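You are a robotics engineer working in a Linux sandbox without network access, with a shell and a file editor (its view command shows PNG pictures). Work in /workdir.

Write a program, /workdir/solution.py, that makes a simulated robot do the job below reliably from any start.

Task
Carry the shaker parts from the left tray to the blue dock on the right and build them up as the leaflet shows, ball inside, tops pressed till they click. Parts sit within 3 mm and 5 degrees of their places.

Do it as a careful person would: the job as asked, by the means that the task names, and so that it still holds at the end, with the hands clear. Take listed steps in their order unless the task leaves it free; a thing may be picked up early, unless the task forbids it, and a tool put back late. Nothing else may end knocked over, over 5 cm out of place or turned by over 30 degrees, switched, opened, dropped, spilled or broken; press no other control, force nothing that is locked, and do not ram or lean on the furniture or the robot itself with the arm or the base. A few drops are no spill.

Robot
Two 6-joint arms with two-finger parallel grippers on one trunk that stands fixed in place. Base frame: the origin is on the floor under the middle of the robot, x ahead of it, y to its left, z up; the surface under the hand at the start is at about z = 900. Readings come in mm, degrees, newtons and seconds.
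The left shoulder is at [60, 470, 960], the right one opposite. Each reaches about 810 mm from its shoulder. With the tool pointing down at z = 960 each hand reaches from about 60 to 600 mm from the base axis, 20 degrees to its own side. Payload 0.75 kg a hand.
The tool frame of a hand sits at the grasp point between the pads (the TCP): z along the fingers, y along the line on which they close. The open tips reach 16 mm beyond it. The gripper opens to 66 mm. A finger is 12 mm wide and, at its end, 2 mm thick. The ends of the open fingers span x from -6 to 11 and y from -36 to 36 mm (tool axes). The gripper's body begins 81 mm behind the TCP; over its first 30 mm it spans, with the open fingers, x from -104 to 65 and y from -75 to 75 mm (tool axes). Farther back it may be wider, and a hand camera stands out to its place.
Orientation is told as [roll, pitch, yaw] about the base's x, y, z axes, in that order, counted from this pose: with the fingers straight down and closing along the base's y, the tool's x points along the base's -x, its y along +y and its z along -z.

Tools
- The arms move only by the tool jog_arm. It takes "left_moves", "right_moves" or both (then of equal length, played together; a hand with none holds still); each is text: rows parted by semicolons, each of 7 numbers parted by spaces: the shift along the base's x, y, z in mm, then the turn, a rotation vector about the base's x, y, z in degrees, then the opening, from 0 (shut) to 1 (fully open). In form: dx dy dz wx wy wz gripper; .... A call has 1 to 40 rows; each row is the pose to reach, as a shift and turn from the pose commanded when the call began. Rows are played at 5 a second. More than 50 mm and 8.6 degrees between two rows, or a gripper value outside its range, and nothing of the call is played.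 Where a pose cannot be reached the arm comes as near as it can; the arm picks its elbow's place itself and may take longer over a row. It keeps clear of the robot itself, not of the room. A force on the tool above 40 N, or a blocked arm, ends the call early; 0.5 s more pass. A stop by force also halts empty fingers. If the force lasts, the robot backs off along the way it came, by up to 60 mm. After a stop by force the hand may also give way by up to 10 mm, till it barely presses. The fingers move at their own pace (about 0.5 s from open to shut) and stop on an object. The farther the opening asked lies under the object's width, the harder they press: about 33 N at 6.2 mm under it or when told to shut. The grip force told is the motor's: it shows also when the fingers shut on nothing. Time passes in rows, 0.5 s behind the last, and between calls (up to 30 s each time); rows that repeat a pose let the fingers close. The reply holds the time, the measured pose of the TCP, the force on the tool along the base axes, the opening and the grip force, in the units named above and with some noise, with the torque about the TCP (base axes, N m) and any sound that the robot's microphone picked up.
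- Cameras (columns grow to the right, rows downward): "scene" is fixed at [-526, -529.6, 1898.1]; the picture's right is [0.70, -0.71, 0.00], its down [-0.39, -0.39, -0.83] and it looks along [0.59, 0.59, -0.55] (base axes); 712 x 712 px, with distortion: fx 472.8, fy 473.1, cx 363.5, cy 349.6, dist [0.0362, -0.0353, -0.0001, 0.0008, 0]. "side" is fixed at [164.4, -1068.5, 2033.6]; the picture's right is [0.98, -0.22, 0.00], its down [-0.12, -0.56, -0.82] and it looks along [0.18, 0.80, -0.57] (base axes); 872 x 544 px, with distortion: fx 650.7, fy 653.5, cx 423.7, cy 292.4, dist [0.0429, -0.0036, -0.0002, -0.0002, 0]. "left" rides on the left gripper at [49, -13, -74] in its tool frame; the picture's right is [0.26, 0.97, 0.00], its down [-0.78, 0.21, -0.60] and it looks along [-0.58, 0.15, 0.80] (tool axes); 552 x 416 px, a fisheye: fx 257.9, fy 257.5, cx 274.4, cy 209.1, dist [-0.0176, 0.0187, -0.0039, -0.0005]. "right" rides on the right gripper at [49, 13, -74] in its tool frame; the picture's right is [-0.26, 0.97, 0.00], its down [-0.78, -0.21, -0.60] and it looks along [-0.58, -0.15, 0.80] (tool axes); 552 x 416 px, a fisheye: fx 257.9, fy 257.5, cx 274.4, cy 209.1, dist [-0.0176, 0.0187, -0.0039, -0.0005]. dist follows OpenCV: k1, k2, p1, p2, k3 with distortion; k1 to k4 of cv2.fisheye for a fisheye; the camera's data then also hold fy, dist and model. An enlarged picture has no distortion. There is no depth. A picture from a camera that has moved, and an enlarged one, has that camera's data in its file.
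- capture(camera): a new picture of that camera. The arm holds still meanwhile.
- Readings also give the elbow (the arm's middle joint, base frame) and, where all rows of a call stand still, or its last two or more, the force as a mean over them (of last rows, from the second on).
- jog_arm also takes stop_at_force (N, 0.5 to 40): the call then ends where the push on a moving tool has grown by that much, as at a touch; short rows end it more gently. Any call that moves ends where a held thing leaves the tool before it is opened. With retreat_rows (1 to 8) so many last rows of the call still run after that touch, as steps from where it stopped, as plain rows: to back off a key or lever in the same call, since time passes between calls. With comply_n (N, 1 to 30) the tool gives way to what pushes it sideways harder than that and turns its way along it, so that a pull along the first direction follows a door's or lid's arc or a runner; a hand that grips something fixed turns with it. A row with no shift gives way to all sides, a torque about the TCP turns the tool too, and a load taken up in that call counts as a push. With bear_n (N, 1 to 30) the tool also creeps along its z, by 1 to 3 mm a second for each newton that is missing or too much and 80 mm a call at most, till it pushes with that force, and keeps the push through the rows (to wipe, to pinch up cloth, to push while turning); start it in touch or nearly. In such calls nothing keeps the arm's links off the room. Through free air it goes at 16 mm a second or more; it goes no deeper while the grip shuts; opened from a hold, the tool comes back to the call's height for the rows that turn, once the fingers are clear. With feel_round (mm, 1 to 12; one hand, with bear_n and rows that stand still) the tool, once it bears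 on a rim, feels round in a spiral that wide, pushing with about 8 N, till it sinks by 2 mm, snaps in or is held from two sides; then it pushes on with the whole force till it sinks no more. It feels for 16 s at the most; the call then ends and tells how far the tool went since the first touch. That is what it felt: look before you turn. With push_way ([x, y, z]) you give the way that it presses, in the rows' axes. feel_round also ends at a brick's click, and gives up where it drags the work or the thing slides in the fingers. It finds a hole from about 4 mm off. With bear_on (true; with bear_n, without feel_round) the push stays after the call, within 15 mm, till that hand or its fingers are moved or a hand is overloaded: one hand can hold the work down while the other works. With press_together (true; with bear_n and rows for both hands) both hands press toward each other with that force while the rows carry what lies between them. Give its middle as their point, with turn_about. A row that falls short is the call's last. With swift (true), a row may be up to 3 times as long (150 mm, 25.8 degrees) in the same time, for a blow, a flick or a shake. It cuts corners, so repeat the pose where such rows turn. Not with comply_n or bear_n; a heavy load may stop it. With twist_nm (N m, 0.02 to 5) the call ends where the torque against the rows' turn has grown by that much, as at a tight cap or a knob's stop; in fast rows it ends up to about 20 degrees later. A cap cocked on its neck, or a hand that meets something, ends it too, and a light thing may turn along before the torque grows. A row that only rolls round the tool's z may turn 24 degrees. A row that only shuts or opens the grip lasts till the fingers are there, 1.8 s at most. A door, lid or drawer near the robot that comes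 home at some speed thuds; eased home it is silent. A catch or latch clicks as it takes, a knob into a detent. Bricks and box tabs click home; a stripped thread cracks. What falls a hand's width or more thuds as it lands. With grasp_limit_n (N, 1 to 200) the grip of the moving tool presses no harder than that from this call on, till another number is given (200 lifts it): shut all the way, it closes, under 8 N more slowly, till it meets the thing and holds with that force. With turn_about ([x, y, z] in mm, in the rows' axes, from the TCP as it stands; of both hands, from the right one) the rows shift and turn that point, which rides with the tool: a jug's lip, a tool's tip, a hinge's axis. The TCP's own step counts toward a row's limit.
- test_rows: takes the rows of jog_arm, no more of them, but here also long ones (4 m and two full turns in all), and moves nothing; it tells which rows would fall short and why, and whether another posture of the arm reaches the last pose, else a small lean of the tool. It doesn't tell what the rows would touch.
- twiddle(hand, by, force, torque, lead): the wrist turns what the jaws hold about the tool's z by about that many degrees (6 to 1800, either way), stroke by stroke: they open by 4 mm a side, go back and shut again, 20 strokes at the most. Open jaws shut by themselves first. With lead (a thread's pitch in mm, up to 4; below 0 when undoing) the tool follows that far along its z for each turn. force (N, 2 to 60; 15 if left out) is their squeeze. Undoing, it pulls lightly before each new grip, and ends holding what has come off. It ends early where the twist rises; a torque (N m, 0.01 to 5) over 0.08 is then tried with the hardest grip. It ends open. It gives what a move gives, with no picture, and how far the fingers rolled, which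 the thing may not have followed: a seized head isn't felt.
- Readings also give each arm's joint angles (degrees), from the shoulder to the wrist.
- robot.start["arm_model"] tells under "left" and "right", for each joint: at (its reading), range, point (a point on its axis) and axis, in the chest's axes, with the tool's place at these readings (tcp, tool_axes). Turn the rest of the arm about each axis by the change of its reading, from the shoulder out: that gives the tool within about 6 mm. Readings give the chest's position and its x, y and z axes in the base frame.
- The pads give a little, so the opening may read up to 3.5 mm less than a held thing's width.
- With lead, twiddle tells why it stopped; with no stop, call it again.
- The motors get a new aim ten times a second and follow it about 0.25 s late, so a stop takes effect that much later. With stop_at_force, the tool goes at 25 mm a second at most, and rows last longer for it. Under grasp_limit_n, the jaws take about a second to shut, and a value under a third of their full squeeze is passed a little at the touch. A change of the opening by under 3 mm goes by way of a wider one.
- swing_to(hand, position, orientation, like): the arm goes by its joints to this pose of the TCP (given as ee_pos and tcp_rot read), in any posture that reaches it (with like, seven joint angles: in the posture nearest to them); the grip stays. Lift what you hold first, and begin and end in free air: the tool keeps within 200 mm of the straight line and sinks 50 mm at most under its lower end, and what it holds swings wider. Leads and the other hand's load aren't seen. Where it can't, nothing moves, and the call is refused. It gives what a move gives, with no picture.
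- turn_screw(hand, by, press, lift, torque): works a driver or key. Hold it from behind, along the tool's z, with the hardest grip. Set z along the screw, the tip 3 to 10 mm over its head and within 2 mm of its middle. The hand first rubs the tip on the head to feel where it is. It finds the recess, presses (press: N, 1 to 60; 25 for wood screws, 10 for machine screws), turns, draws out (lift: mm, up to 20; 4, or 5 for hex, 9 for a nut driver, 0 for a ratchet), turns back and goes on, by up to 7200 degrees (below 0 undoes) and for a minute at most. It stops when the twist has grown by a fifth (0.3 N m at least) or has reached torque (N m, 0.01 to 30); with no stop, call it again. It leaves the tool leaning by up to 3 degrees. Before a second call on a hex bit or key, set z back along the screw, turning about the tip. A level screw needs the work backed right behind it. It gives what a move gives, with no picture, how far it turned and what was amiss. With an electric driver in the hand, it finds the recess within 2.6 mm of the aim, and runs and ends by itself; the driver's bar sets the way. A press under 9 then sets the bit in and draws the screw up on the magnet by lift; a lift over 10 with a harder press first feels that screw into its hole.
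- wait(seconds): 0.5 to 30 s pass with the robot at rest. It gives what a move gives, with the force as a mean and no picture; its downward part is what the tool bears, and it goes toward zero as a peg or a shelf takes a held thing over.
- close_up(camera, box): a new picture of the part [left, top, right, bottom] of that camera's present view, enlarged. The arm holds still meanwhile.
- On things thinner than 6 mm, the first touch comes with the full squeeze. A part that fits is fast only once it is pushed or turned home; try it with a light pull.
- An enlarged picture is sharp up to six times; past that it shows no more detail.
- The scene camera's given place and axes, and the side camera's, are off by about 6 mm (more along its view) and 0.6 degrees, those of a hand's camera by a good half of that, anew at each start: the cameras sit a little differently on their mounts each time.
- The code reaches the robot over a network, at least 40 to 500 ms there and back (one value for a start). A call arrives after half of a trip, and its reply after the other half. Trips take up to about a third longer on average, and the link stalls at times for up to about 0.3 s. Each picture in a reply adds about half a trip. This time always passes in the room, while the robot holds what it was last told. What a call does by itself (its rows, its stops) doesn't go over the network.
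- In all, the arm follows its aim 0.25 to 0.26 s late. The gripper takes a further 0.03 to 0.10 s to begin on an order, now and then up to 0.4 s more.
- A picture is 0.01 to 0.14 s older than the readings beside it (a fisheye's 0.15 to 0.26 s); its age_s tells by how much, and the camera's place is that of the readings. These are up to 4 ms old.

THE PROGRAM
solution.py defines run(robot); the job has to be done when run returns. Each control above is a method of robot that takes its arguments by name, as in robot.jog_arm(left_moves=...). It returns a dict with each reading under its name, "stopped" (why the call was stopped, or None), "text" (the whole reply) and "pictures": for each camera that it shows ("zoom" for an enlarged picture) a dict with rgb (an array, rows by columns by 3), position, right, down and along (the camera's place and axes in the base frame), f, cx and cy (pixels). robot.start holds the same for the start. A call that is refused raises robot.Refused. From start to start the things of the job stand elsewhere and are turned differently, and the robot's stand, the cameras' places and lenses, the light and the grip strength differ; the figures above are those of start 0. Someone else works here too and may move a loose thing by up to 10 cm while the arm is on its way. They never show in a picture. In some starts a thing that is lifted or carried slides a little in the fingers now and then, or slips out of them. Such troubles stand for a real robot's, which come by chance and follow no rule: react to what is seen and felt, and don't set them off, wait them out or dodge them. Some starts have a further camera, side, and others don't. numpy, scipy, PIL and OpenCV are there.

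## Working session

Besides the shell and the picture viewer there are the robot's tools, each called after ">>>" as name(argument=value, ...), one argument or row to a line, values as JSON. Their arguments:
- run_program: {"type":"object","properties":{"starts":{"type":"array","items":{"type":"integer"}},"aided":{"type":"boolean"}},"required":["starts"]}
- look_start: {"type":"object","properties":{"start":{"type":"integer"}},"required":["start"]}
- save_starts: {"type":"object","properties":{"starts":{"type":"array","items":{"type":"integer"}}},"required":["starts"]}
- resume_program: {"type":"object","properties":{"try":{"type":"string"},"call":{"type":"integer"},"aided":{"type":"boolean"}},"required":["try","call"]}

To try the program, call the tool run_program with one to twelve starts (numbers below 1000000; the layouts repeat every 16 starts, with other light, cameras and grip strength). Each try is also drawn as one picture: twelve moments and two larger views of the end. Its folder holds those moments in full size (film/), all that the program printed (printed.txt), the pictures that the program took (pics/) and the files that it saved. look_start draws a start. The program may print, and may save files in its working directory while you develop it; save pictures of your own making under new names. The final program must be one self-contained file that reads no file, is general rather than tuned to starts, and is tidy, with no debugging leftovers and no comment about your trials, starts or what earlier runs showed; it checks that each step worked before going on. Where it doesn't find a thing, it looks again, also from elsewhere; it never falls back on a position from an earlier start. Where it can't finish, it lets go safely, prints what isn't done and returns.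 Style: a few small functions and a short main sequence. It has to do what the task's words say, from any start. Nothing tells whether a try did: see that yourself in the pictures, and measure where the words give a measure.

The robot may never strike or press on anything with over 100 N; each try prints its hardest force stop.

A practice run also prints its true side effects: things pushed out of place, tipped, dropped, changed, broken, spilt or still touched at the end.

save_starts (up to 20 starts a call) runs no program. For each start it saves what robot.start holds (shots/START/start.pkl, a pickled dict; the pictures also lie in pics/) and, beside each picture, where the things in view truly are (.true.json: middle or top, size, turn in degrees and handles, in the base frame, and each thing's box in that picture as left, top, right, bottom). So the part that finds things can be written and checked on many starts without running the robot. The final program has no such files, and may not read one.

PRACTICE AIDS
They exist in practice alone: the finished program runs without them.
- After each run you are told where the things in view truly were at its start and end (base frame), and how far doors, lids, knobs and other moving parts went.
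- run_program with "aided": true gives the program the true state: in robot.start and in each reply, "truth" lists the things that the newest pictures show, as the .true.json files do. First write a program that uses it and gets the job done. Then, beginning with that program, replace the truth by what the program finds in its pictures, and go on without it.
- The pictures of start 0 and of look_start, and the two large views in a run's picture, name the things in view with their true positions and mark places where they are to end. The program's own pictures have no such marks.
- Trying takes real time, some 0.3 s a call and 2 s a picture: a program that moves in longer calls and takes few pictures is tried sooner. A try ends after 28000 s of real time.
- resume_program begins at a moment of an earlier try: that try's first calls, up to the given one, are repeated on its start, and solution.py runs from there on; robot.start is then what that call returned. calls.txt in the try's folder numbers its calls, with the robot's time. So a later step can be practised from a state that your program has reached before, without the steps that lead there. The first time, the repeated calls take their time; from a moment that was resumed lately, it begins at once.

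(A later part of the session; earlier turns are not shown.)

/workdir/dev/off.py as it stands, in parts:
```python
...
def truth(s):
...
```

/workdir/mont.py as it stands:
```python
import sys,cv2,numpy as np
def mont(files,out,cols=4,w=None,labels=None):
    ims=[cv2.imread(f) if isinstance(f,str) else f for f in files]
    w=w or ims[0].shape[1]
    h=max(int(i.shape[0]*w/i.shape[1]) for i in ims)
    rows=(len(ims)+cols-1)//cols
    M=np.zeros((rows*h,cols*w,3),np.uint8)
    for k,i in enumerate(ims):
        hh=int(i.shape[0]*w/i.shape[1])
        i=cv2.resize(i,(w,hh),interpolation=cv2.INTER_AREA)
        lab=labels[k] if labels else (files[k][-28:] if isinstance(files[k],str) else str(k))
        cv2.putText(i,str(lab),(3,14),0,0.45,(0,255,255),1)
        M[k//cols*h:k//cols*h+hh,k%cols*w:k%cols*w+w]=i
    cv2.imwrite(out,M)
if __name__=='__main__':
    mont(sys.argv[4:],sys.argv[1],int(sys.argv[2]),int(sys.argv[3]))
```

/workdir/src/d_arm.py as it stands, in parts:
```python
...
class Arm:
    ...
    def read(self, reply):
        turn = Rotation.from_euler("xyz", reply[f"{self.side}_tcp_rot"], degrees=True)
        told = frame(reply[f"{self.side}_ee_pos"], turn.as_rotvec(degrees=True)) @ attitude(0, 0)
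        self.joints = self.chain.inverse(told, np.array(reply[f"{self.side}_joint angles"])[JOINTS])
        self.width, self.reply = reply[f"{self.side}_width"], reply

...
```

```bash
cd /workdir && cat src/c_vision.py src/d_arm.py
```

```text
# ---------------------------------------------------------------- seeing

FAINT = 0.06    # slope of an edge that barely shows


def pixels(picture, rays):
    """Where rays, given in the camera's axes, fall in a picture."""
    off_axis = norm(rays[..., :2], axis=-1, keepdims=True) + 1e-9
    angle = np.arctan2(off_axis, rays[..., 2:])
    if picture.get("model") == "fisheye":
        spread = angle * np.polyval([*picture["dist"][::-1], 1], angle ** 2)
    else:
        spread = np.tan(np.minimum(angle, 1.5))
    focal = [picture["f"], picture.get("fy", picture["f"])]
    return rays[..., :2] / off_axis * spread * focal + [picture["cx"], picture["cy"]]


def camera_pose(picture):
    axes = np.array([picture["right"], picture["down"], picture["along"]]).T
    return frame(picture["position"], Rotation.from_matrix(axes).as_rotvec(degrees=True))


def sample(image, at, border=cv2.BORDER_REPLICATE):
    return cv2.remap(image, np.float32(at), None, cv2.INTER_LINEAR, borderMode=border)


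class View:
    """A hand camera's picture, redrawn as by a pinhole camera that looks straight at a target."""

    SIZE = 440

    def __init__(self, picture, camera, target, radius, fingers):
        self.camera, self.pose = camera, aimed(place(camera), target)
        self.scale = 2 * radius / self.SIZE
        self.focal = norm(target - place(camera)) / self.scale
        self.eye, self.to_view = place(camera), inv(self.pose)
        steps = (np.arange(self.SIZE) - self.SIZE / 2) / self.focal
        rays = np.dstack([*np.meshgrid(steps, steps), np.ones((self.SIZE, self.SIZE))])
        source = pixels(picture, rays @ (inv(camera) @ self.pose)[:3, :3].T)
        self.rgb = sample(np.float32(picture["rgb"]), source)
        self.tone = np.sqrt(cv2.GaussianBlur(self.rgb, (0, 0), 0.8) + 4)
        clear = sample(np.ones(picture["rgb"].shape[:2], np.uint8), source, cv2.BORDER_CONSTANT)
        for corners in fingers:
            cv2.fillConvexPoly(clear, cv2.convexHull(np.int32(self.project(corners))), 0)
        self.clear = cv2.erode(clear, np.ones((7, 7)), borderValue=0)

    def project(self, points):
        seen = apply(self.to_view, points)
        return seen[..., :2] * (self.focal / np.maximum(seen[..., 2:], 5)) + self.SIZE / 2

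    def cells(self, at):
        """Rows and columns of the pixels nearest to these picture positions."""
        index = np.clip(at + 0.5, 0, self.SIZE - 1).astype(int)
        return index[..., 1], index[..., 0]

    def trace(self, pose, points, tangents):
        """Picture positions and normals of a curve."""
        at = self.project(apply(pose, points))
        along = unit(self.project(apply(pose, points + 0.1 * tangents)) - at)
        return at, along[..., ::-1] * [-1, 1]

    def outline(self, shape, pose, others=()):
        """The shape's visible edge points, with their positions and normals in the picture."""
        points, tangents = shape.outline(place(inv(pose) @ self.pose))
        at, normals = self.trace(pose, points, tangents)
        points = apply(pose, points)
        shown = self.clear[self.cells(at)] > 0
        for other, where in others:
            shown &= ~other.hides(apply(inv(where), points), place(inv(where) @ self.pose), 1)
        return points[shown], at[shown], normals[shown]

    @cached_property
    def grain(self):
        """Per pixel a complex number: twice the angle of its edge's normal, and its clearness."""
        across, down = (cv2.Sobel(self.tone, -1, *order) / 8 for order in [(1, 0), (0, 1)])
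        doubled = (across + 1j * down) ** 2
        return doubled.sum(2) / (abs(doubled).sum(2) + FAINT ** 2) * self.clear

    def alignment(self, at, normals):
        """From 1, where an edge with this normal passes, to -1, where one crosses it."""
        return (self.grain[self.cells(at)] / (normals @ [1, 1j]) ** 2).real ** 3

    def likeness(self, shape, spots):
        """How well the outline of the upright shape runs along edges at each of the spots."""
        likeness, ways = np.zeros(len(spots)), spots - self.eye
        bands = np.round(norm(ways[:, :2], axis=1) / 10) * 10
        in_view = self.clear[self.cells(self.project(spots + UP * shape.height / 2))] > 0
        for band in np.unique(bands[in_view]):
            these = in_view & (bands == band)
            points, tangents = shape.outline(np.array([-band, 0, -ways[these, 2].mean()]))
            poses = frame(spots[these], np.outer(bearing(ways[these]), UP))
            likeness[these] = self.alignment(*self.trace(poses, points[::2], tangents[::2])).mean(1)
        return likeness

    def edges_near(self, at, normals, reach, darker=False):
        """Offset (pixels) and clearness (0 to 1) of the best edge along each normal."""
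        step = max(0.5, reach / 25)
        offsets = np.arange(-int(reach / step) - 2, int(reach / step) + 3) * step
        line = at[:, None] + normals[:, None] * offsets[:, None]
        along = normals[:, None, ::-1] * [1, -1]
        profile = sum(sample(self.tone, line + k * along) for k in (-3, -1.5, 0, 1.5, 3)) / 5
        change = (profile[:, 2:] - profile[:, :-2]) / (2 * step)
        slope = np.maximum(change[..., 0], 0) if darker else norm(change, axis=2)
        before, here, after = slope[:, :-2], slope[:, 1:-1], slope[:, 2:]
        aligned = np.clip(2 * self.alignment(line[:, 2:-2], normals[:, None]), 0, 1)
        peaks = here * (here > before) * (here >= after) * aligned
        nearness = np.exp(-(offsets[2:-2] / reach) ** 2)
        best = np.arange(len(at)), (np.sqrt(peaks) * nearness).argmax(1)
        bend = np.minimum(before[best] - 2 * here[best] + after[best], -1e-9)
        fine = np.clip((before[best] - after[best]) / (2 * bend), -1, 1)
        return offsets[2:-2][best[1]] + step * fine, aligned[best] * np.minimum(peaks[best] / (2 * FAINT), 1)


@dataclass
class Sighting:
    pose: np.ndarray
    match: float            # share of the visible outline that lies on edges
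    certainty: np.ndarray   # inverse covariance of the shift and turn


def clearest(sightings, least=0.0):
    good = [sighting for sighting in sightings if sighting.match >= least]
    return max(good, key=lambda sighting: sighting.match, default=None)


def edge_equations(view, shape, pose, reach, others, darker):
    """How a small step of the pose moves each outline point, and how far off its edge lies (mm)."""
    points, at, normals = view.outline(shape, pose, others)
    if not len(points):
        return np.zeros((0, 6)), np.zeros(0), np.zeros(0)
    offsets, weights = view.edges_near(at, normals, max(reach / view.scale, 2), darker)
    nudged = apply(moved(pose, 0.01 * np.eye(6)) @ inv(pose), points)
    slopes = ((view.project(nudged) - at) * normals).sum(2).T / 0.01
    return slopes * view.scale, offsets * view.scale, weights


def fit(views, shape, guess, doubt, reaches=(2.5, 1.5, 1, 0.6), others=(), darker=False):
    """Pull the shape's outline onto the edges; doubt tells how far off the guess may be."""
    pose, prior = guess, np.diag(np.array(doubt, float) ** -2)
    grain = max(0.15, 0.6 * max(view.scale for view in views))
    for reach in reaches:
        slopes, offsets, clearness = joined(
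            edge_equations(view, shape, pose, reach, others, darker) for view in views)
        step = np.zeros(6)
        for width in np.geomspace(max(reach, grain), max(reach / 4, grain), 5):
            weights = clearness / (1 + ((offsets - slopes @ step) / width) ** 2) ** 2
            weighted = slopes.T * weights / (3 * width) ** 2
            certainty = weighted @ slopes + prior
            step = np.linalg.solve(certainty, weighted @ offsets + prior @ gap(guess, pose))
        pose = moved(pose, step)
    hits = clearness * (abs(offsets - slopes @ step) < 2 * grain)
    return Sighting(pose, hits.sum() / max(len(hits), 40), certainty)


def darkness(rgb):
    return np.clip(2 - 4 * rgb[..., 0] / np.percentile(rgb[..., 0], 85), 0, 1)


def blueness(rgb):
    return np.clip(8 * (rgb[..., 2] - rgb[..., 0]) / (rgb[..., 2] + 20), 0, 1)


def spot_slab(view, slab):
    """Rough pose of the plate: where the counter has a patch of its size and tint."""
    tint = blueness if slab is DOCK else darkness
    cell, span = 5.0, int(slab.radius / 5) + 5
    xs, ys = np.arange(0, 900, cell), view.eye[1] + np.arange(-600, 600, cell)
    at = view.project(grid(xs, ys, [COUNTER + slab.height])).reshape(len(xs), len(ys), 2)
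    plan = np.float32((tint(view.rgb) - 0.5) * view.clear)[view.cells(at)]
    steps = np.arange(-span, span + 1) * cell
    found = []
    for yaw in range(-90, 90, 5):
        local = apply(frame(turn=-yaw * UP), grid(steps, steps, [0]))
        beyond = slab.beyond(local).reshape(len(steps), -1)
        inside, border = beyond < -3, (beyond > 3) & (beyond < 22)
        score = cv2.filter2D(plan, -1, inside / inside.sum() - border / border.sum(),
                             borderType=cv2.BORDER_CONSTANT)
        i, j = np.unravel_index(score.argmax(), score.shape)
        found.append((score[i, j], xs[i], ys[j], yaw))
    score, x, y, yaw = max(found)
    return frame((x, y, COUNTER), yaw * UP) if score > 0.45 else None


def fit_slab(view, slab, guess, reach, tilt):
    """Fit the plate's border first, then all of it, whichever way round matches better."""
    border = Slab((*2 * slab.half, slab.height), slab.rounding)
    doubt = [2 * reach, 2 * reach, 4 * tilt, tilt, tilt, reach / 3]
    rough = fit([view], border, guess, doubt, np.geomspace(reach, 2, 6), darker=True).pose
    ways = [rough, rough @ frame(turn=180 * UP)] if slab.rings else [rough]
    return clearest(fit([view], slab, way, doubt, (3, 2, 1.5, 1, 1)) for way in ways)


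# ---------------------------------------------------------------- arms

JOINTS = [0, 1, 3, 4, 5, 6]
DROOP = np.array([0, 0.9, 0.5, 0, 0.05, 0])                # mean lag of the joints behind their aim
STICKING = np.array([0.1, 0.7, 0.33, 0.12, 0.15, 0.1])     # what friction adds to it, either way
# Joint angles short of the limits, of a stretched elbow or wrist and of a shoulder leaning back.
WORKING = np.array([[-120, -42, 27, -100, 20, -165], [120, 65, 170, 100, 122, 165]])
# Sections of a finger: its extent in the tool's x, in y beyond half the opening, and its z.
FINGER = [((-1.5, 8.5), (0, 2.5), [16]), ((-19, 19), (5, 23), [-34]),
          ((-29, 28), (7, 27), [-48]), ((-29, 28), (7, 27), [-66])]
HAND = np.concatenate([grid((-22, 28), np.linspace(-75, 75, 7), [-80]),    # rail
                       grid((45, 66), (-23, 0, 23), (-72, -95)),           # camera
                       grid((-104, -70), (-25, 25), (-88, -135)),          # bracket
                       grid((-35, 35), (-35, 35), (-140, -185, -230))])    # wrist


def finger_pieces(opening):
    """Corners of the convex pieces that make up the fingers."""
    sections = [grid(*section) + [0, opening / 2, 0] for section in FINGER]
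    return np.array([np.concatenate(pair) * [1, side, 1]
                     for pair in zip(sections, sections[1:]) for side in (-1, 1)])


def hand_points(opening):
    pieces = finger_pieces(opening)
    blades = np.linspace(pieces[:2, :4], pieces[:2, 4:], 5)
    return np.concatenate([blades.reshape(-1, 3), *pieces[4:], HAND])


class Chain:
    """The arm's nominal kinematics."""

    def __init__(self, model, chest):
        self.zero, self.limits = np.array(model["at"])[JOINTS], np.array(model["range"])[JOINTS]
        self.axes = unit(np.array(model["axis"])[JOINTS])
        self.points = np.array(model["point"])[JOINTS] + chest
        turn = Rotation.from_matrix(np.array(model["tool_axes"]).T).as_rotvec(degrees=True)
        self.tool = frame(np.add(model["tcp"], chest), turn)
        self.twists = np.zeros((6, 4, 4))
        self.twists[:, :3, :3] = np.cross(np.eye(3), self.axes[:, None])
        self.twists[:, :3, 3] = np.cross(self.points, self.axes)

    def links(self, joints):
        angles = np.radians(joints - self.zero)[..., None, None]
        turns = (np.eye(4) + np.sin(angles) * self.twists
                 + (1 - np.cos(angles)) * (self.twists @ self.twists))
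        for k in range(1, 6):
            turns[..., k, :, :] = turns[..., k - 1, :, :] @ turns[..., k, :, :]
        return turns

    def forward(self, joints):
        return self.links(joints)[..., 5, :, :] @ self.tool

    def jacobian(self, joints):
        links = self.links(joints)
        axes = (links[..., :3, :3] @ self.axes[..., None])[..., 0]
        points = apply(links, self.points[:, None])[..., 0, :]
        levers = place(links[..., 5:, :, :] @ self.tool) - points
        return np.swapaxes(np.concatenate([np.radians(np.cross(axes, levers)), axes], -1), -1, -2)

    def inverse(self, pose, seed=None):
        """Joint angles that come nearest to the pose (or poses), by default with the elbow up."""
        joints = self.facing(pose) if seed is None else seed
        for _ in range(14):
            slopes = self.jacobian(joints)
            across = np.swapaxes(slopes, -1, -2)
            miss = gap(pose, self.forward(joints))[..., None]
            step = np.linalg.solve(across @ slopes + 1e-3 * np.eye(6), across @ miss)[..., 0]
            step /= np.maximum(abs(step).max(-1, keepdims=True) / 25, 1)
            joints = np.clip(joints + step, *self.limits.T)
            if abs(step).max() < 1e-3:
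                break
        return joints

    def facing(self, pose):
        """A bent posture that is turned toward the pose."""
        way = bearing(place(pose) - self.points[0])
        swing = (way - bearing(self.points[4] - self.points[0])) * self.axes[0, 2]
        roll = (bearing(pose[..., :3, 1]) - way + 90) % 360 - 180
        roll = roll * -np.sign(self.axes[5] @ self.tool[:3, 2])
        return np.stack(np.broadcast_arrays(self.zero[0] + swing, 5, 85, 0, 70, roll), -1)


class Arm:
    """One arm with its camera. Its poses are true ones: the readings, set right by calibration."""

    def __init__(self, robot, side):
        self.robot, self.side, self.sign = robot, side, 1 if side == "left" else -1
        self.chain = Chain(robot.start["arm_model"][side], np.array(robot.start["chest position"]))
        self.shoulder = self.chain.points[1]
        self.read(robot.wait(seconds=0.5))
        self.lens = robot.capture(camera=side)["pictures"][side]
        self.told_mount = inv(self.chain.forward(self.joints)) @ camera_pose(self.lens)
        self.set_errors(np.zeros(18))
        self.aim, self.droop = self.joints - DROOP / 2, DROOP
        self.opening = FULL_OPEN

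    def set_errors(self, errors):
        """Six joint offsets, then a shift and turn each for the camera's mount and the shoulder."""
        self.errors, self.offsets = errors, errors[:6]
        self.mount = moved(self.told_mount, errors[6:12])
        self.base = moved(frame(self.shoulder), errors[12:]) @ frame(-self.shoulder)

    def read(self, reply):
        turn = Rotation.from_euler("xyz", reply[f"{self.side}_tcp_rot"], degrees=True)
        told = frame(reply[f"{self.side}_ee_pos"], turn.as_rotvec(degrees=True)) @ attitude(0, 0)
        self.joints = self.chain.inverse(told, np.array(reply[f"{self.side}_joint angles"])[JOINTS])
        self.width, self.reply = reply[f"{self.side}_width"], reply

    def pose_at(self, joints):
        return self.base @ self.chain.forward(joints + self.offsets)

    @property
    def pose(self):
        return self.pose_at(self.joints)

    def joints_for(self, pose):
        return self.chain.inverse(inv(self.base) @ pose) - self.offsets

    def ease(self, pose):
        """Degrees that the joints have to spare at the pose; below zero it is out of reach."""
        joints = self.joints_for(pose)
        spare = np.minimum(joints - WORKING[0], WORKING[1] - joints).min(-1)
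        return np.where(norm(gap(pose, self.pose_at(joints)), axis=-1) < 0.5, spare, -90)

    def play(self, aims, openings=None):
        """Command these joint angles, a row each."""
        steps = gap(self.chain.forward(np.array(aims)), self.chain.forward(self.aim))
        openings = np.broadcast_to(self.opening if openings is None else openings, len(steps))
        rows = np.c_[steps, np.clip(openings / FULL_OPEN, 0, 1)]
        text = "; ".join(" ".join(f"{value:.3f}" for value in row) for row in rows)
        self.read(self.robot.jog_arm(**{f"{self.side}_moves": text}))
        self.aim, self.opening = aims[-1], openings[-1]
        if self.reply["stopped"]:
            self.aim = self.joints - DROOP
            raise Trouble(f"the {self.side} arm was stopped: {self.reply['stopped']}")

    def move(self, goal, pace=30.0):
        """Go straight to the pose, pace mm a row, aiming ahead of the joints' droop and friction."""
        way = gap(goal, self.pose)
        count = int(max(norm(way[:3]) / pace, norm(way[3:]) / 6)) + 1
        poses = between(self.pose, goal, count + 1)
        path = self.joints_for(poses)
        if self.ease(poses).min() < -10:
            path = np.linspace(self.joints, path[-1], 2 * count + 1)
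        steps = np.diff(path, axis=0)
        lag = np.clip(self.joints - self.aim, self.droop - STICKING, self.droop + STICKING)
        aims = []
        for joints, step in zip(path, [steps[0], *steps]):
            lag = np.where(abs(step) > 0.03, self.droop - np.sign(step) * STICKING, lag)
            aims.append(joints - lag)
        aims.append(aims[-1])
        for first in range(0, len(aims), 40):
            self.play(aims[first:first + 40])
        lag = self.joints - self.aim
        if norm(way) < 40:
            self.droop = np.clip(self.droop, lag - STICKING, lag + STICKING)
        else:
            self.droop = (self.droop + DROOP) / 2

    def settle(self, goal, within=1.0):
        """Go to the pose and correct until the readings agree."""
        for _ in range(10):
            miss = gap(goal, self.pose)
            if norm(miss * [1, 1, 0.5, 0.7, 0.7, 0.3]) < within:
                return
            self.move(goal, 12)

    def rest(self):
        for _ in range(6):
            before = self.pose
            self.read(self.robot.wait(seconds=0.5))
            if norm(gap(self.pose, before)) < 1:
                return

    def snap(self, target, radius, with_fingers=False):
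        """An enlarged picture of what lies within radius of the target."""
        camera = self.pose @ self.mount
        ring = circle(radius, norm(target - place(camera)), 24)[0]
        at = pixels(self.lens, apply(inv(camera) @ aimed(place(camera), target), ring))
        size = self.lens["rgb"].shape[1::-1]
        box = np.clip([at.min(0) - 1, at.max(0) + 2], 0, size).astype(int)
        if np.ptp(box, axis=0).min() < 16 or np.ptp(at, axis=0).max() > 0.7 * size[1]:
            picture = self.robot.capture(camera=self.side)["pictures"][self.side]
        else:
            picture = self.robot.close_up(camera=self.side, box=box.ravel().tolist())["pictures"]["zoom"]
        self.joints = self.chain.inverse(camera_pose(picture) @ inv(self.told_mount), self.joints)
        masked = [] if with_fingers else apply(self.pose, finger_pieces(self.width))
        return View(picture, self.pose @ self.mount, target, radius, masked)

    def viewpoint(self, target, swing, slant, distance, ahead=14):
        """The tool pose whose camera sees the target from that side, slant and distance."""
        turn = attitude(bearing(target - self.shoulder) + swing, np.subtract(slant, ahead))
        sight = unit(np.array([-np.tan(np.radians(ahead)), -self.mount[1, 3] / 150, 1]))
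        return frame(target) @ turn @ frame(-place(self.mount) - np.multiply.outer(distance, sight))
```

```bash
cd /workdir && cat src/e_calibration.py src/f_scene.py dev/hooks.py dev/exp5.py dev/off.py dev/cand.py
```

```text
# ---------------------------------------------------------------- calibration

ARM_DOUBT = np.repeat([1.5, 0.8, 0.8, 3, 2.5, 2, 3, 0.4, 6, 0.4], [1] * 6 + [3] * 4)
VIEW_DOUBT = np.repeat([0.2, 0.05], 3)


class Calibration:
    """Finds both arms' errors, and where the plates lie, from sightings of plates and fingertips."""

    def __init__(self, arms):
        self.shots = {arm: [] for arm in arms}
        self.plates = {}

    def count(self, arm, mark):
        return sum(shot[0] is mark for shot in self.shots[arm])

    def note(self, arm, view, mark, sighting):
        weight = np.linalg.cholesky(inv(inv(sighting.certainty) + np.diag(VIEW_DOUBT ** 2))).T
        self.shots[arm].append((mark, arm.joints, view.camera, sighting.pose, weight))
        start = [arm.errors for arm in self.shots]
        start += [(*pose[:2, 3], bearing(pose[:3, 0])) for pose in self.plates.values()]
        self.assume(least_squares(self.misfit, np.concatenate(start), loss="soft_l1", f_scale=2).x)

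    def assume(self, values):
        errors, spots = np.split(values, [len(self.shots) * len(ARM_DOUBT)])
        for arm, own in zip(self.shots, errors.reshape(-1, len(ARM_DOUBT))):
            arm.set_errors(own)
        for plate, (x, y, yaw) in zip(self.plates, spots.reshape(-1, 3)):
            self.plates[plate] = frame((x, y, COUNTER), yaw * UP)

    def misfit(self, values):
        self.assume(values)
        misses = [arm.errors / ARM_DOUBT for arm in self.shots]
        for arm in filter(self.shots.get, self.shots):
            marks, joints, cameras, seen, weights = map(np.array, zip(*self.shots[arm]))
            tools = arm.pose_at(joints)
            poses = np.array([self.plates.get(mark, tool) for mark, tool in zip(marks, tools)])
            miss = gap(cameras @ inv(tools @ arm.mount) @ poses, seen)
            misses.append((weights @ miss[..., None]).ravel())
        return np.concatenate(misses)

    def add_plate(self, arm, view, plate):
        """Look for the plate both where it is expected and anywhere in the view."""
        guesses = [(self.plates.get(plate), 6), (spot_slab(view, plate), 20)]
        tilt = 2 if len(self.shots[arm]) > 3 else 6
        sightings = [fit_slab(view, plate, guess, reach, tilt)
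                     for guess, reach in guesses if guess is not None]
        if best := clearest(sightings, 0.65):
            self.plates.setdefault(plate, best.pose)
            self.note(arm, view, plate, best)

    def add_fingertips(self, arm, view):
        rough = fit([view], FINGERTIPS, arm.pose, [4, 4, 4, 1, 1, 1], (8, 6, 4, 2)).pose
        sighting = fit([view], FINGERTIPS, rough, [9, 9, 9, 3, 3, 3])
        if sighting.match > 0.9:
            self.note(arm, view, FINGERTIPS, sighting)


# ---------------------------------------------------------------- the counter and what is on it

STANDING = [3, 3, 1, 0.3, 0.3, 0.01]    # how far off the guess of a standing thing may be


class Scene:
    """Where things were last seen."""

    def __init__(self, plates):
        self.plates, self.parts, self.cups = plates, {}, []

    def things(self, but=None):
        found = [*self.parts.items(), *((CUP, pose) for pose in self.cups)]
        return [(shape, pose) for shape, pose in found if shape is not but]

    def beyond(self, plate, points):
        return plate.beyond(apply(inv(self.plates[plate]), points))

    def on_ground(self, points):
        level = (COUNTER + TRAY_FLOOR * (self.beyond(TRAY, points) < 0)
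                 + DOCK.height * (self.beyond(DOCK, points) < 0))
        return np.concatenate([points[..., :2], level[..., None]], -1)

    def spots(self, centre, reach, step):
        steps = np.arange(-reach, reach + step, step)
        return self.on_ground(centre + grid(steps, steps, [0]))

    def room(self, points, but=None):
        """Least distance of each set of points from the counter and everything on it."""
        z = points[..., 2] - COUNTER
        distances = [shape.distance(apply(inv(pose), points)) for shape, pose in self.things(but)]
        if len(self.plates) == 2:
            distances += [np.maximum(abs(self.beyond(TRAY, points) + 2) - 2, z - TRAY.height),
                          np.maximum(self.beyond(DOCK, points), z - DOCK.height)]
        return np.min([z - TRAY_FLOOR, *distances], axis=(0, -1))

    def notice(self, arm, view, spots):
        """Take note of the things that the view shows at these spots."""
        for shape in (TIN, CUP, STRAINER, JIGGER, CAP, BALL):
            likeness = view.likeness(shape, spots)
            while likeness.max() > 0.35:
                spot, score = spots[likeness.argmax()], likeness.max()
                likeness[norm(spots - spot, axis=1) < 1.5 * shape.radius] = 0
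                self.inspect(arm, shape, spot, score)

    def inspect(self, arm, shape, spot, score):
        view = arm.snap(spot + place(shape.middle), shape.size + 10)
        LOG[-1].update(cand=(TIN, CUP, STRAINER, JIGGER, CAP, BALL).index(shape), spot=spot, score=score)


def travel(scene, arm, goal, load=None):
    """Go to the pose, over whatever is in the way."""
    points = hand_points(arm.width)
    route = [arm.pose, goal]
    for level in np.arange(min(arm.pose[2, 3], goal[2, 3]), COUNTER + 300, 15):
        route = [raised(pose, max(level - pose[2, 3], 0)) for pose in route]
        if scene.room(apply(between(*route, 30), points)).min() > 30:
            break
    for pose in (*route, goal):
        if norm(gap(pose, arm.pose)) > 10:
            arm.move(pose)


def look(scene, arm, target, radius, swing=0, slant=25, distance=380):
    """Go to where the camera sees the target about so, and take an enlarged picture."""
    changes = grid([0, -15, 15, -30, 30], range(-20, 41, 5), range(-80, 201, 40))
    poses = arm.viewpoint(target, *(changes + [swing, slant, distance]).T)
    cost = (norm(changes / [20, 10, 60], axis=1) + 10 * np.maximum(-arm.ease(poses), 0)
            + 100 * np.maximum(COUNTER + 170 - poses[:, 2, 3], 0)
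            + 100 * np.maximum(35 - scene.room(apply(poses, hand_points(arm.width))), 0))
    travel(scene, arm, poses[cost.argmin()])
    arm.rest()
    return arm.snap(target, radius)


def park(scene, arm):
    arm.move(raised(arm.pose, max(COUNTER + 250 - arm.pose[2, 3], 0)))
    travel(scene, arm, frame((250, 430 * arm.sign, COUNTER + 300)) @ attitude(-10 * arm.sign, 5))


def find_plate(scene, arm, plate):
    for y, swing in [(300, 0), (150, 20), (450, -20)]:
        view = look(scene, arm, np.array([400, y * arm.sign, COUNTER]), 450, swing, 25, 420)
        if (pose := spot_slab(view, plate)) is not None:
            return pose
    raise Trouble(f"the {arm.side} hand sees no {'dock' if plate is DOCK else 'tray'}")


def calibrate(left, right):
    """Each arm looks at its own plate from all round, then at the other one's."""
    calibration, blank = Calibration([left, right]), Scene({})
    around = [(0, 5), (110, 5), (55, 35), (0, 25), (-110, 5), (-55, 35), (0, 40), (0, -5)]
    for arm, plate in [(right, DOCK), (left, TRAY), (left, DOCK), (right, TRAY)]:
        own = plate not in calibration.plates
        pose = find_plate(blank, arm, plate) if own else calibration.plates[plate]
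        angles = around if own else [(0, 55), (-25 * arm.sign, 55), (15 * arm.sign, 45)]
        distance = 1.3 * plate.radius + 140 if own else 520
        for swing, slant in angles:
            view = look(blank, arm, place(pose), plate.radius + 45, swing, slant, distance)
            if not calibration.count(arm, FINGERTIPS):
                calibration.add_fingertips(arm, arm.snap(place(arm.pose), 55, with_fingers=True))
            calibration.add_plate(arm, view, plate)
            pose = calibration.plates.get(plate, pose)
        park(blank, arm)
        if calibration.count(arm, plate) < 0.6 * len(angles):
            raise Trouble(f"the {arm.side} arm could not be calibrated")
    return Scene(calibration.plates)



# ======== development hooks
import pickle as _pk, time as _time, inspect as _ins
np.set_printoptions(precision=2,suppress=True,linewidth=200)
LOG=[]; TAG=['']; PLAYS=[]
def P(*a): print(*a,file=open('out.txt','a'))
_vinit=View.__init__
def _vi(self,picture,*a,**k):
    _vinit(self,picture,*a,**k); self.picture=picture
View.__init__=_vi
_snap=Arm.snap
def _sn(self,target,radius,*a,**k):
    v=_snap(self,target,radius,*a,**k)
    p=dict(v.picture); p['png']=cv2.imencode('.png',p.pop('rgb'))[1]
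    LOG.append(dict(side=self.side,joints=self.joints,errors=self.errors,width=self.width,target=np.array(target),radius=radius,pic=p,tag=TAG[0],pose=self.pose,camera=v.camera,told_mount=self.told_mount,clock=self.reply['clock'],stack=[f.function for f in _ins.stack(0)[1:6]]))
    v.index=len(LOG)-1
    return v
Arm.snap=_sn
_play=Arm.play
def _pl(self,*a,**k):
    q0=self.joints
    try: return _play(self,*a,**k)
    finally: PLAYS.append(dict(side=self.side,q0=q0,q=self.joints,aim=self.aim,F=np.r_[self.reply[self.side+'_ft_force'],self.reply[self.side+'_ft_torque']],tag=TAG[0],width=self.width))
Arm.play=_pl
def save(robot,**kw):
    st=dict(robot.start); st['pictures']={k:dict(v,rgb=np.zeros(v['rgb'].shape[:2]+(0,))) for k,v in st.get('pictures',{}).items()}
    _pk.dump(dict(log=LOG,start=st,plays=PLAYS,**kw),open('log.pkl','wb'))
def run(robot):
  out={}
  try:
    L,R=Arm(robot,'left'),Arm(robot,'right')
    for a in(L,R): park(Scene({}),a)
    TAG[0]='cal'
    sc=calibrate(L,R); out['x']=np.concatenate([L.errors,R.errors]+[(*p[:2,3],bearing(p[:3,0])) for p in sc.plates.values()]); P(out['x'])
    c=place(sc.plates[TRAY]); TAG[0]='tile'
    for dx,dy,sw in((-50,-250,0),(110,-250,0),(110,-80,20),(-50,-80,-20),(-50,80,20),(110,80,-20),(110,240,10),(-50,240,20)):
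        t=c+[dx,dy,20]; sc.notice(L,look(sc,L,t,170,sw,30,360),sc.spots(t,170,2.5))
  finally: save(robot,**out)
"""offline helpers"""
import sys,glob,pickle,json,os
sys.path[:0]=['/workdir']
from mont import mont
for _f in sorted(glob.glob('/workdir/src/*.py')): exec(compile(open(_f).read(),_f,'exec'))
np.set_printoptions(precision=2,suppress=True,linewidth=200)
class Fake:
    def __init__(s,st): s.start=st
    def wait(s,**k): return s.start
    def capture(s,camera): return s.start
def load(run):
    d=pickle.load(open(f'/workdir/runs/{run}/log.pkl','rb'))
    d['arms']={s:Arm(Fake(d['start']),s) for s in('left','right')}
    for l in d['log']:
        d['arms'][l['side']].told_mount=l['told_mount']
    for a in d['arms'].values(): a.set_errors(a.errors)
    return d
def view_of(d,l,target=None,radius=None,own=False,bare=False):
    a=d['arms'][l['side']]; a.width=l['width']; a.joints=l['joints']
    if own: a.set_errors(l['errors'])
    p=dict(l['pic'],rgb=cv2.imdecode(l['pic']['png'],1))
    return View(p,a.pose@a.mount,l['target'] if target is None else target,radius or l['radius'],[] if bare else apply(a.pose,finger_pieces(a.width)))
def truth(s):
    T={}
    for k in os.listdir('/workdir/shots'):
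      if int(k)%16==s%16:
        for f in glob.glob(f'/workdir/shots/{k}/pics/*.true.json'):
            for t in json.load(open(f))['things']:
                if t['name']=='plastic cup': T.setdefault('cups',{})[tuple(t['centre'])]=t
                else: T[t['name']]=t
    return T
def show(v,items=(),gamma=.7,k=1):
    im=(255*(v.rgb/255)**gamma).astype(np.uint8)[...,::-1].copy(); im[v.clear==0]=im[v.clear==0]//2+np.uint8([60,0,0])
    im=cv2.resize(im,None,fx=k,fy=k)
    for n,(shape,pose) in enumerate(items):
        for u in v.outline(shape,pose)[1]: cv2.circle(im,tuple(np.round(((u+.5)*k-.5)*16).astype(int).tolist()),10,[(0,255,0),(0,0,255),(255,255,0),(0,255,255),(255,0,255),(255,128,0)][min(n,5)],-1,cv2.LINE_AA,4)
    return np.ascontiguousarray(np.rot90(im,-1))
exec(open('/workdir/dev/off.py').read())
N=['shaker tin','cup','strainer top','copper jigger','shaker cap','chilling ball']; SH=(TIN, CUP, STRAINER, JIGGER, CAP, BALL)
def cands():
  for s in(4,6,10,11,14):
    d=load(f'012_start{s}'); T=truth(s); x=d['x']; dk={10:(470,-470)}.get(s) or T['shaker dock']['centre'][:2]
    G=frame((*x[36:38],900),x[38]*UP)@inv(frame((*dk,900)))
    tr=[(n,apply(G,np.array([T[n]['centre']]))[0]) for n in N if n!='cup']+[('cup',apply(G,np.array([[dk[0]+a,dk[1]+b,0]]))[0]) for a,b in((-20,880),(90,880),(-60,980),(50,970))]
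    for l in d['log']:
        if 'cand' in l:
            e,m=min((norm(l['spot'][:2]-p[:2]),n) for n,p in tr); n=N[l['cand']]
            yield s,d,l,('T' if m==n and e<10 else m.split()[-1] if e<45 else '-')
```

View /workdir/start0/pics/000_scene.png

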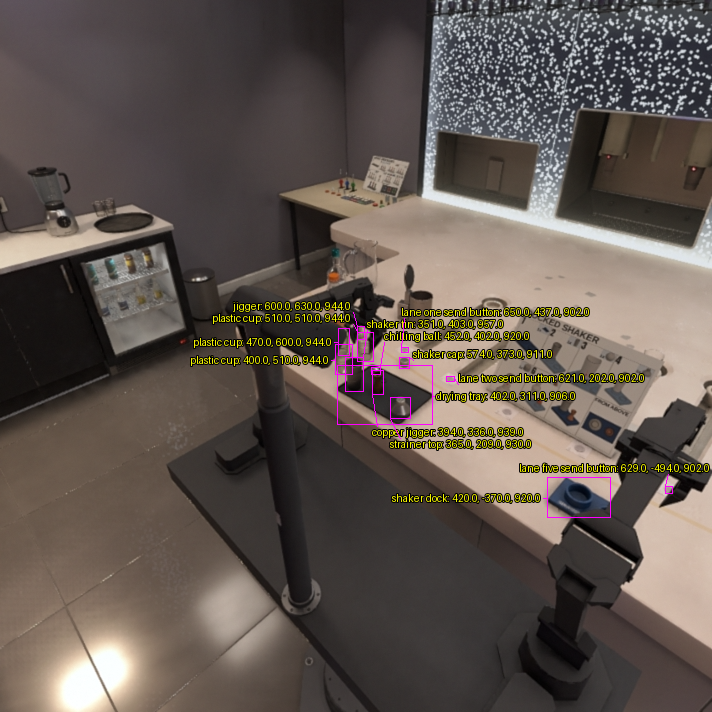

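View /workdir/start0/pics/000_left.png

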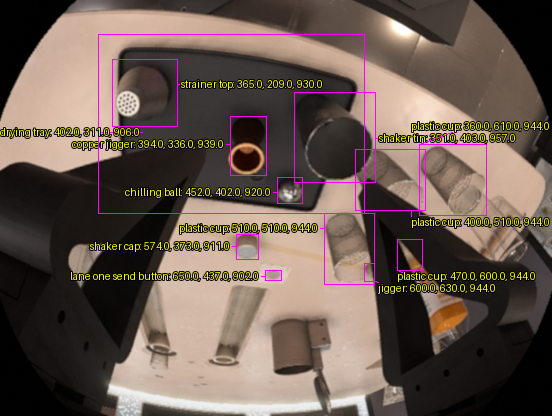

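```bash
cd /workdir && ls runs shots v && cat lay.py | head -40 && python -c "
exec(open('dev/off.py').read())
for s in range(16):
    T=truth(s); print(s, {k:np.round(v['centre']).astype(int).tolist() for k,v in T.items() if k in ('shaker tin','strainer top','copper jigger','shaker cap','chilling ball','shaker dock') or 'tray' in k})
print(truth(0))
"
```

```text
runs:
002_start0
003_start0
004_start0
004_start1
004_start2
006_start0
006_start1
007_start0
007_start1
008_start0
008_start1
009_start0
010_start1
010_start13
010_start2
010_start3
010_start5
010_start7
011_start1
011_start8
012_start10
012_start11
012_start14
012_start4
012_start6

shots:
0
1
10
100
1000
100003
11
12
12345
13
14
15
16
17
2
2026
213
250001
3
34
4
400009
5
500014
51
5555
6
654321
7
77777
777777
8
888888
9
999998
999999

v:
a.png
import json,pickle,glob,numpy as np,os,sys
sys.path.insert(0,'dev')
from base import *
np.set_printoptions(precision=1,suppress=True)
for s in sorted(map(int,os.listdir('shots'))):
    if s<14: continue
    T={}
    for f in glob.glob(f'shots/{s}/pics/*.true.json'):
        for t in json.load(open(f))['things']: T[t['name']]=t
    st=pickle.load(open(f'shots/{s}/start.pkl','rb')); c=st['pictures']['left']
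    R=Rot.from_euler('xyz',st['left_tcp_rot'],degrees=True).as_matrix()@R0
    print(s,s%16,len(st['pictures']),st['left_ee_pos'],st['pictures']['scene']['position'],st['pictures']['scene']['f'],c['rgb'].shape[:2],c['f'],R.T@(c['position']-st['left_ee_pos']),[T.get(n,{}).get('centre',[0])[:2] for n in('shaker tin','chilling ball')])
print(T.keys())
0 {'shaker tin': [351, 403, 957], 'chilling ball': [452, 402, 920], 'copper jigger': [394, 336, 939], 'strainer top': [365, 209, 930], 'shaker cap': [574, 373, 911], 'drying tray': [402, 311, 906], 'shaker dock': [420, -370, 920]}
1 {'shaker tin': [588, 390, 953], 'chilling ball': [487, 454, 920], 'copper jigger': [537, 42, 935], 'strainer top': [447, 254, 930], 'shaker cap': [376, 454, 915], 'drying tray': [447, 341, 906], 'shaker dock': [470, -320, 920]}
2 {'shaker tin': [421, 320, 957], 'chilling ball': [514, 359, 916], 'copper jigger': [301, 334, 939], 'strainer top': [407, 167, 926], 'shaker cap': [240, 415, 911], 'drying tray': [355, 385, 906], 'shaker dock': [370, -270, 920]}
3 {'shaker tin': [252, 371, 953], 'chilling ball': [361, 292, 920], 'copper jigger': [431, -8, 935], 'strainer top': [288, 87, 930], 'shaker cap': [362, 66, 915], 'drying tray': [341, 177, 906], 'shaker dock': [370, -470, 920]}
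4 {'shaker tin': [360, 380, 957], 'chilling ball': [456, 403, 920], 'copper jigger': [534, 162, 935], 'strainer top': [372, 227, 930], 'shaker cap': [285, 202, 911], 'drying tray': [405, 285, 906], 'shaker dock': [420, -370, 920]}
5 {'shaker tin': [433, 377, 957], 'chilling ball': [557, 342, 916], 'copper jigger': [550, 192, 935], 'strainer top': [365, 181, 930], 'shaker cap': [406, 249, 915], 'drying tray': [398, 271, 906], 'shaker dock': [420, -370, 920]}
6 {'shaker tin': [573, 245, 953], 'chilling ball': [438, 339, 920], 'copper jigger': [288, 140, 935], 'strainer top': [417, 52, 926], 'shaker cap': [528, 337, 911], 'drying tray': [405, 235, 906], 'shaker dock': [420, -420, 920]}
7 {'shaker tin': [442, 135, 957], 'chilling ball': [566, 285, 916], 'copper jigger': [379, 320, 939], 'strainer top': [355, 150, 930], 'shaker cap': [532, 179, 911], 'drying tray': [392, 240, 906], 'shaker dock': [420, -420, 920]}
8 {'shaker tin': [522, 101, 953], 'chilling ball': [429, 315, 920], 'copper jigger': [384, 204, 939], 'strainer top': [307, 154, 930], 'shaker cap': [514, 290, 911], 'drying tray': [352, 239, 906], 'shaker dock': [370, -370, 920]}
9 {'shaker tin': [543, 366, 953], 'chilling ball': [444, 314, 921], 'copper jigger': [410, 173, 939], 'strainer top': [331, 205, 930], 'shaker cap': [422, 89, 911], 'drying tray': [394, 272, 906], 'shaker dock': [420, -370, 920]}
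10 {'shaker tin': [475, 257, 957], 'chilling ball': [574, 243, 920], 'copper jigger': [553, 13, 935], 'strainer top': [418, 80, 930], 'shaker cap': [513, 143, 915], 'drying tray': [483, 152, 906]}
11 {'shaker tin': [324, 387, 957], 'chilling ball': [524, 407, 916], 'copper jigger': [319, 70, 935], 'strainer top': [313, 270, 930], 'shaker cap': [418, 314, 915], 'drying tray': [346, 341, 906], 'shaker dock': [370, -320, 920]}
12 {'shaker tin': [309, 379, 957], 'chilling ball': [513, 366, 916], 'copper jigger': [492, 101, 935], 'strainer top': [330, 206, 930], 'shaker cap': [445, -11, 911], 'drying tray': [341, 296, 906], 'shaker dock': [370, -370, 920]}
13 {'shaker tin': [519, 508, 953], 'chilling ball': [344, 567, 916], 'copper jigger': [362, 400, 939], 'strainer top': [380, 249, 930], 'shaker cap': [361, 338, 915], 'drying tray': [383, 346, 906], 'shaker dock': [370, -270, 920]}
14 {'shaker tin': [386, 380, 957], 'chilling ball': [554, 337, 916], 'copper jigger': [472, 89, 935], 'strainer top': [382, 235, 930], 'shaker cap': [541, 183, 911], 'shaker dock': [420, -370, 920], 'drying tray': [403, 289, 906]}
15 {'shaker tin': [343, 303, 957], 'chilling ball': [470, 307, 920], 'copper jigger': [562, 233, 935], 'strainer top': [370, 145, 930], 'shaker cap': [325, 24, 911], 'drying tray': [405, 235, 906], 'shaker dock': [420, -420, 920]}
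{'shaker tin': {'name': 'shaker tin', 'centre': [351.0, 403.0, 957.0], 'size': [57.0, 57.0, 105.0], 'yaw': -86.0, 'tilt': 0, 'foot_top_z': [904.0, 1009.0], 'box': [302, 112, 360, 180]}, 'chilling ball': {'name': 'chilling ball', 'centre': [452.0, 402.0, 920.0], 'size': [32.0, 32.0, 32.0], 'yaw': -67.0, 'tilt': 0, 'foot_top_z': [904.0, 936.0], 'box': [286, 177, 306, 197]}, 'copper jigger': {'name': 'copper jigger', 'centre': [394.0, 336.0, 939.0], 'size': [40.0, 40.0, 71.0], 'yaw': 103.0, 'tilt': 0, 'foot_top_z': [904.0, 975.0], 'box': [251, 127, 280, 174]}, 'strainer top': {'name': 'strainer top', 'centre': [365.0, 209.0, 930.0], 'size': [63.0, 63.0, 52.0], 'yaw': -6.0, 'tilt': 0, 'foot_top_z': [904.0, 956.0], 'box': [157, 80, 207, 130]}, 'shaker cap': {'name': 'shaker cap', 'centre': [574.0, 373.0, 911.0], 'size': [34.0, 34.0, 23.0], 'yaw': 25.0, 'tilt': 0, 'foot_top_z': [900.0, 923.0], 'box': [248, 223, 267, 244]}, 'drying tray': {'name': 'drying tray', 'centre': [402.0, 311.0, 906.0], 'size': [270.0, 190.0, 12.0], 'yaw': -86.0, 'tilt': 0, 'foot_top_z': [900.0, 912.0], 'box': [150, 63, 356, 207]}, 'cups': {(400.0, 510.0, 944.0): {'name': 'plastic cup', 'centre': [400.0, 510.0, 944.0], 'size': [66.0, 66.0, 88.0], 'yaw': -90.0, 'tilt': 0, 'foot_top_z': [900.0, 988.0], 'box': [348, 156, 402, 194]}, (510.0, 510.0, 944.0): {'name': 'plastic cup', 'centre': [510.0, 510.0, 944.0], 'size': [66.0, 66.0, 88.0], 'yaw': 10.0, 'tilt': 0, 'foot_top_z': [900.0, 988.0], 'box': [323, 208, 367, 265]}, (360.0, 610.0, 944.0): {'name': 'plastic cup', 'centre': [360.0, 610.0, 944.0], 'size': [66.0, 66.0, 88.0], 'yaw': 60.0, 'tilt': 0, 'foot_top_z': [900.0, 988.0], 'box': [403, 152, 457, 210]}, (470.0, 600.0, 944.0): {'name': 'plastic cup', 'centre': [470.0, 600.0, 944.0], 'size': [66.0, 66.0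, 88.0], 'yaw': -40.0, 'tilt': 0, 'foot_top_z': [900.0, 988.0]}}, 'shaker dock': {'name': 'shaker dock', 'centre': [420.0, -370.0, 920.0], 'size': [170.0, 100.0, 40.0], 'yaw': -90.0, 'tilt': 0, 'foot_top_z': [900.0, 940.0]}, 'lane two send button': {'name': 'lane two send button', 'centre': [621.0, 202.0, 902.0], 'handles': [[621.0, 202.0, 903.0]], 'moves': 'slides', 'axis': [0.0, 0.0, -1.0], 'now': -0.0, 'shut_open': [0.0, 2.0], 'box': [161, 226, 175, 237]}, 'lane one send button': {'name': 'lane one send button', 'centre': [650.0, 437.0, 902.0], 'handles': [[650.0, 437.0, 903.0]], 'moves': 'slides', 'axis': [0.0, 0.0, -1.0], 'now': -0.0, 'shut_open': [0.0, 2.0], 'box': [265, 270, 281, 280]}, 'lane five send button': {'name': 'lane five send button', 'centre': [629.0, -494.0, 902.0], 'handles': [[629.0, -494.0, 903.0]], 'moves': 'slides', 'axis': [0.0, 0.0, -1.0], 'now': -0.0, 'shut_open': [0.0, 2.0]}, 'sponge': {'name': 'sponge', 'centre': [370.0, -810.0, 916.0], 'corners': [[409.0, -848.0, 903.0], [390.0, -760.0, 903.0], [331.0, -772.0, 903.0], [350.0, -860.0, 929.0]], 'top_z': 932.0}, 'jigger': {'name': 'jigger', 'centre': [600.0, 630.0, 944.0], 'size': [44.0, 42.0, 88.0], 'yaw': -90.0, 'tilt': 0, 'foot_top_z': [900.0, 988.0], 'box': [364, 263, 374, 281]}}
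```

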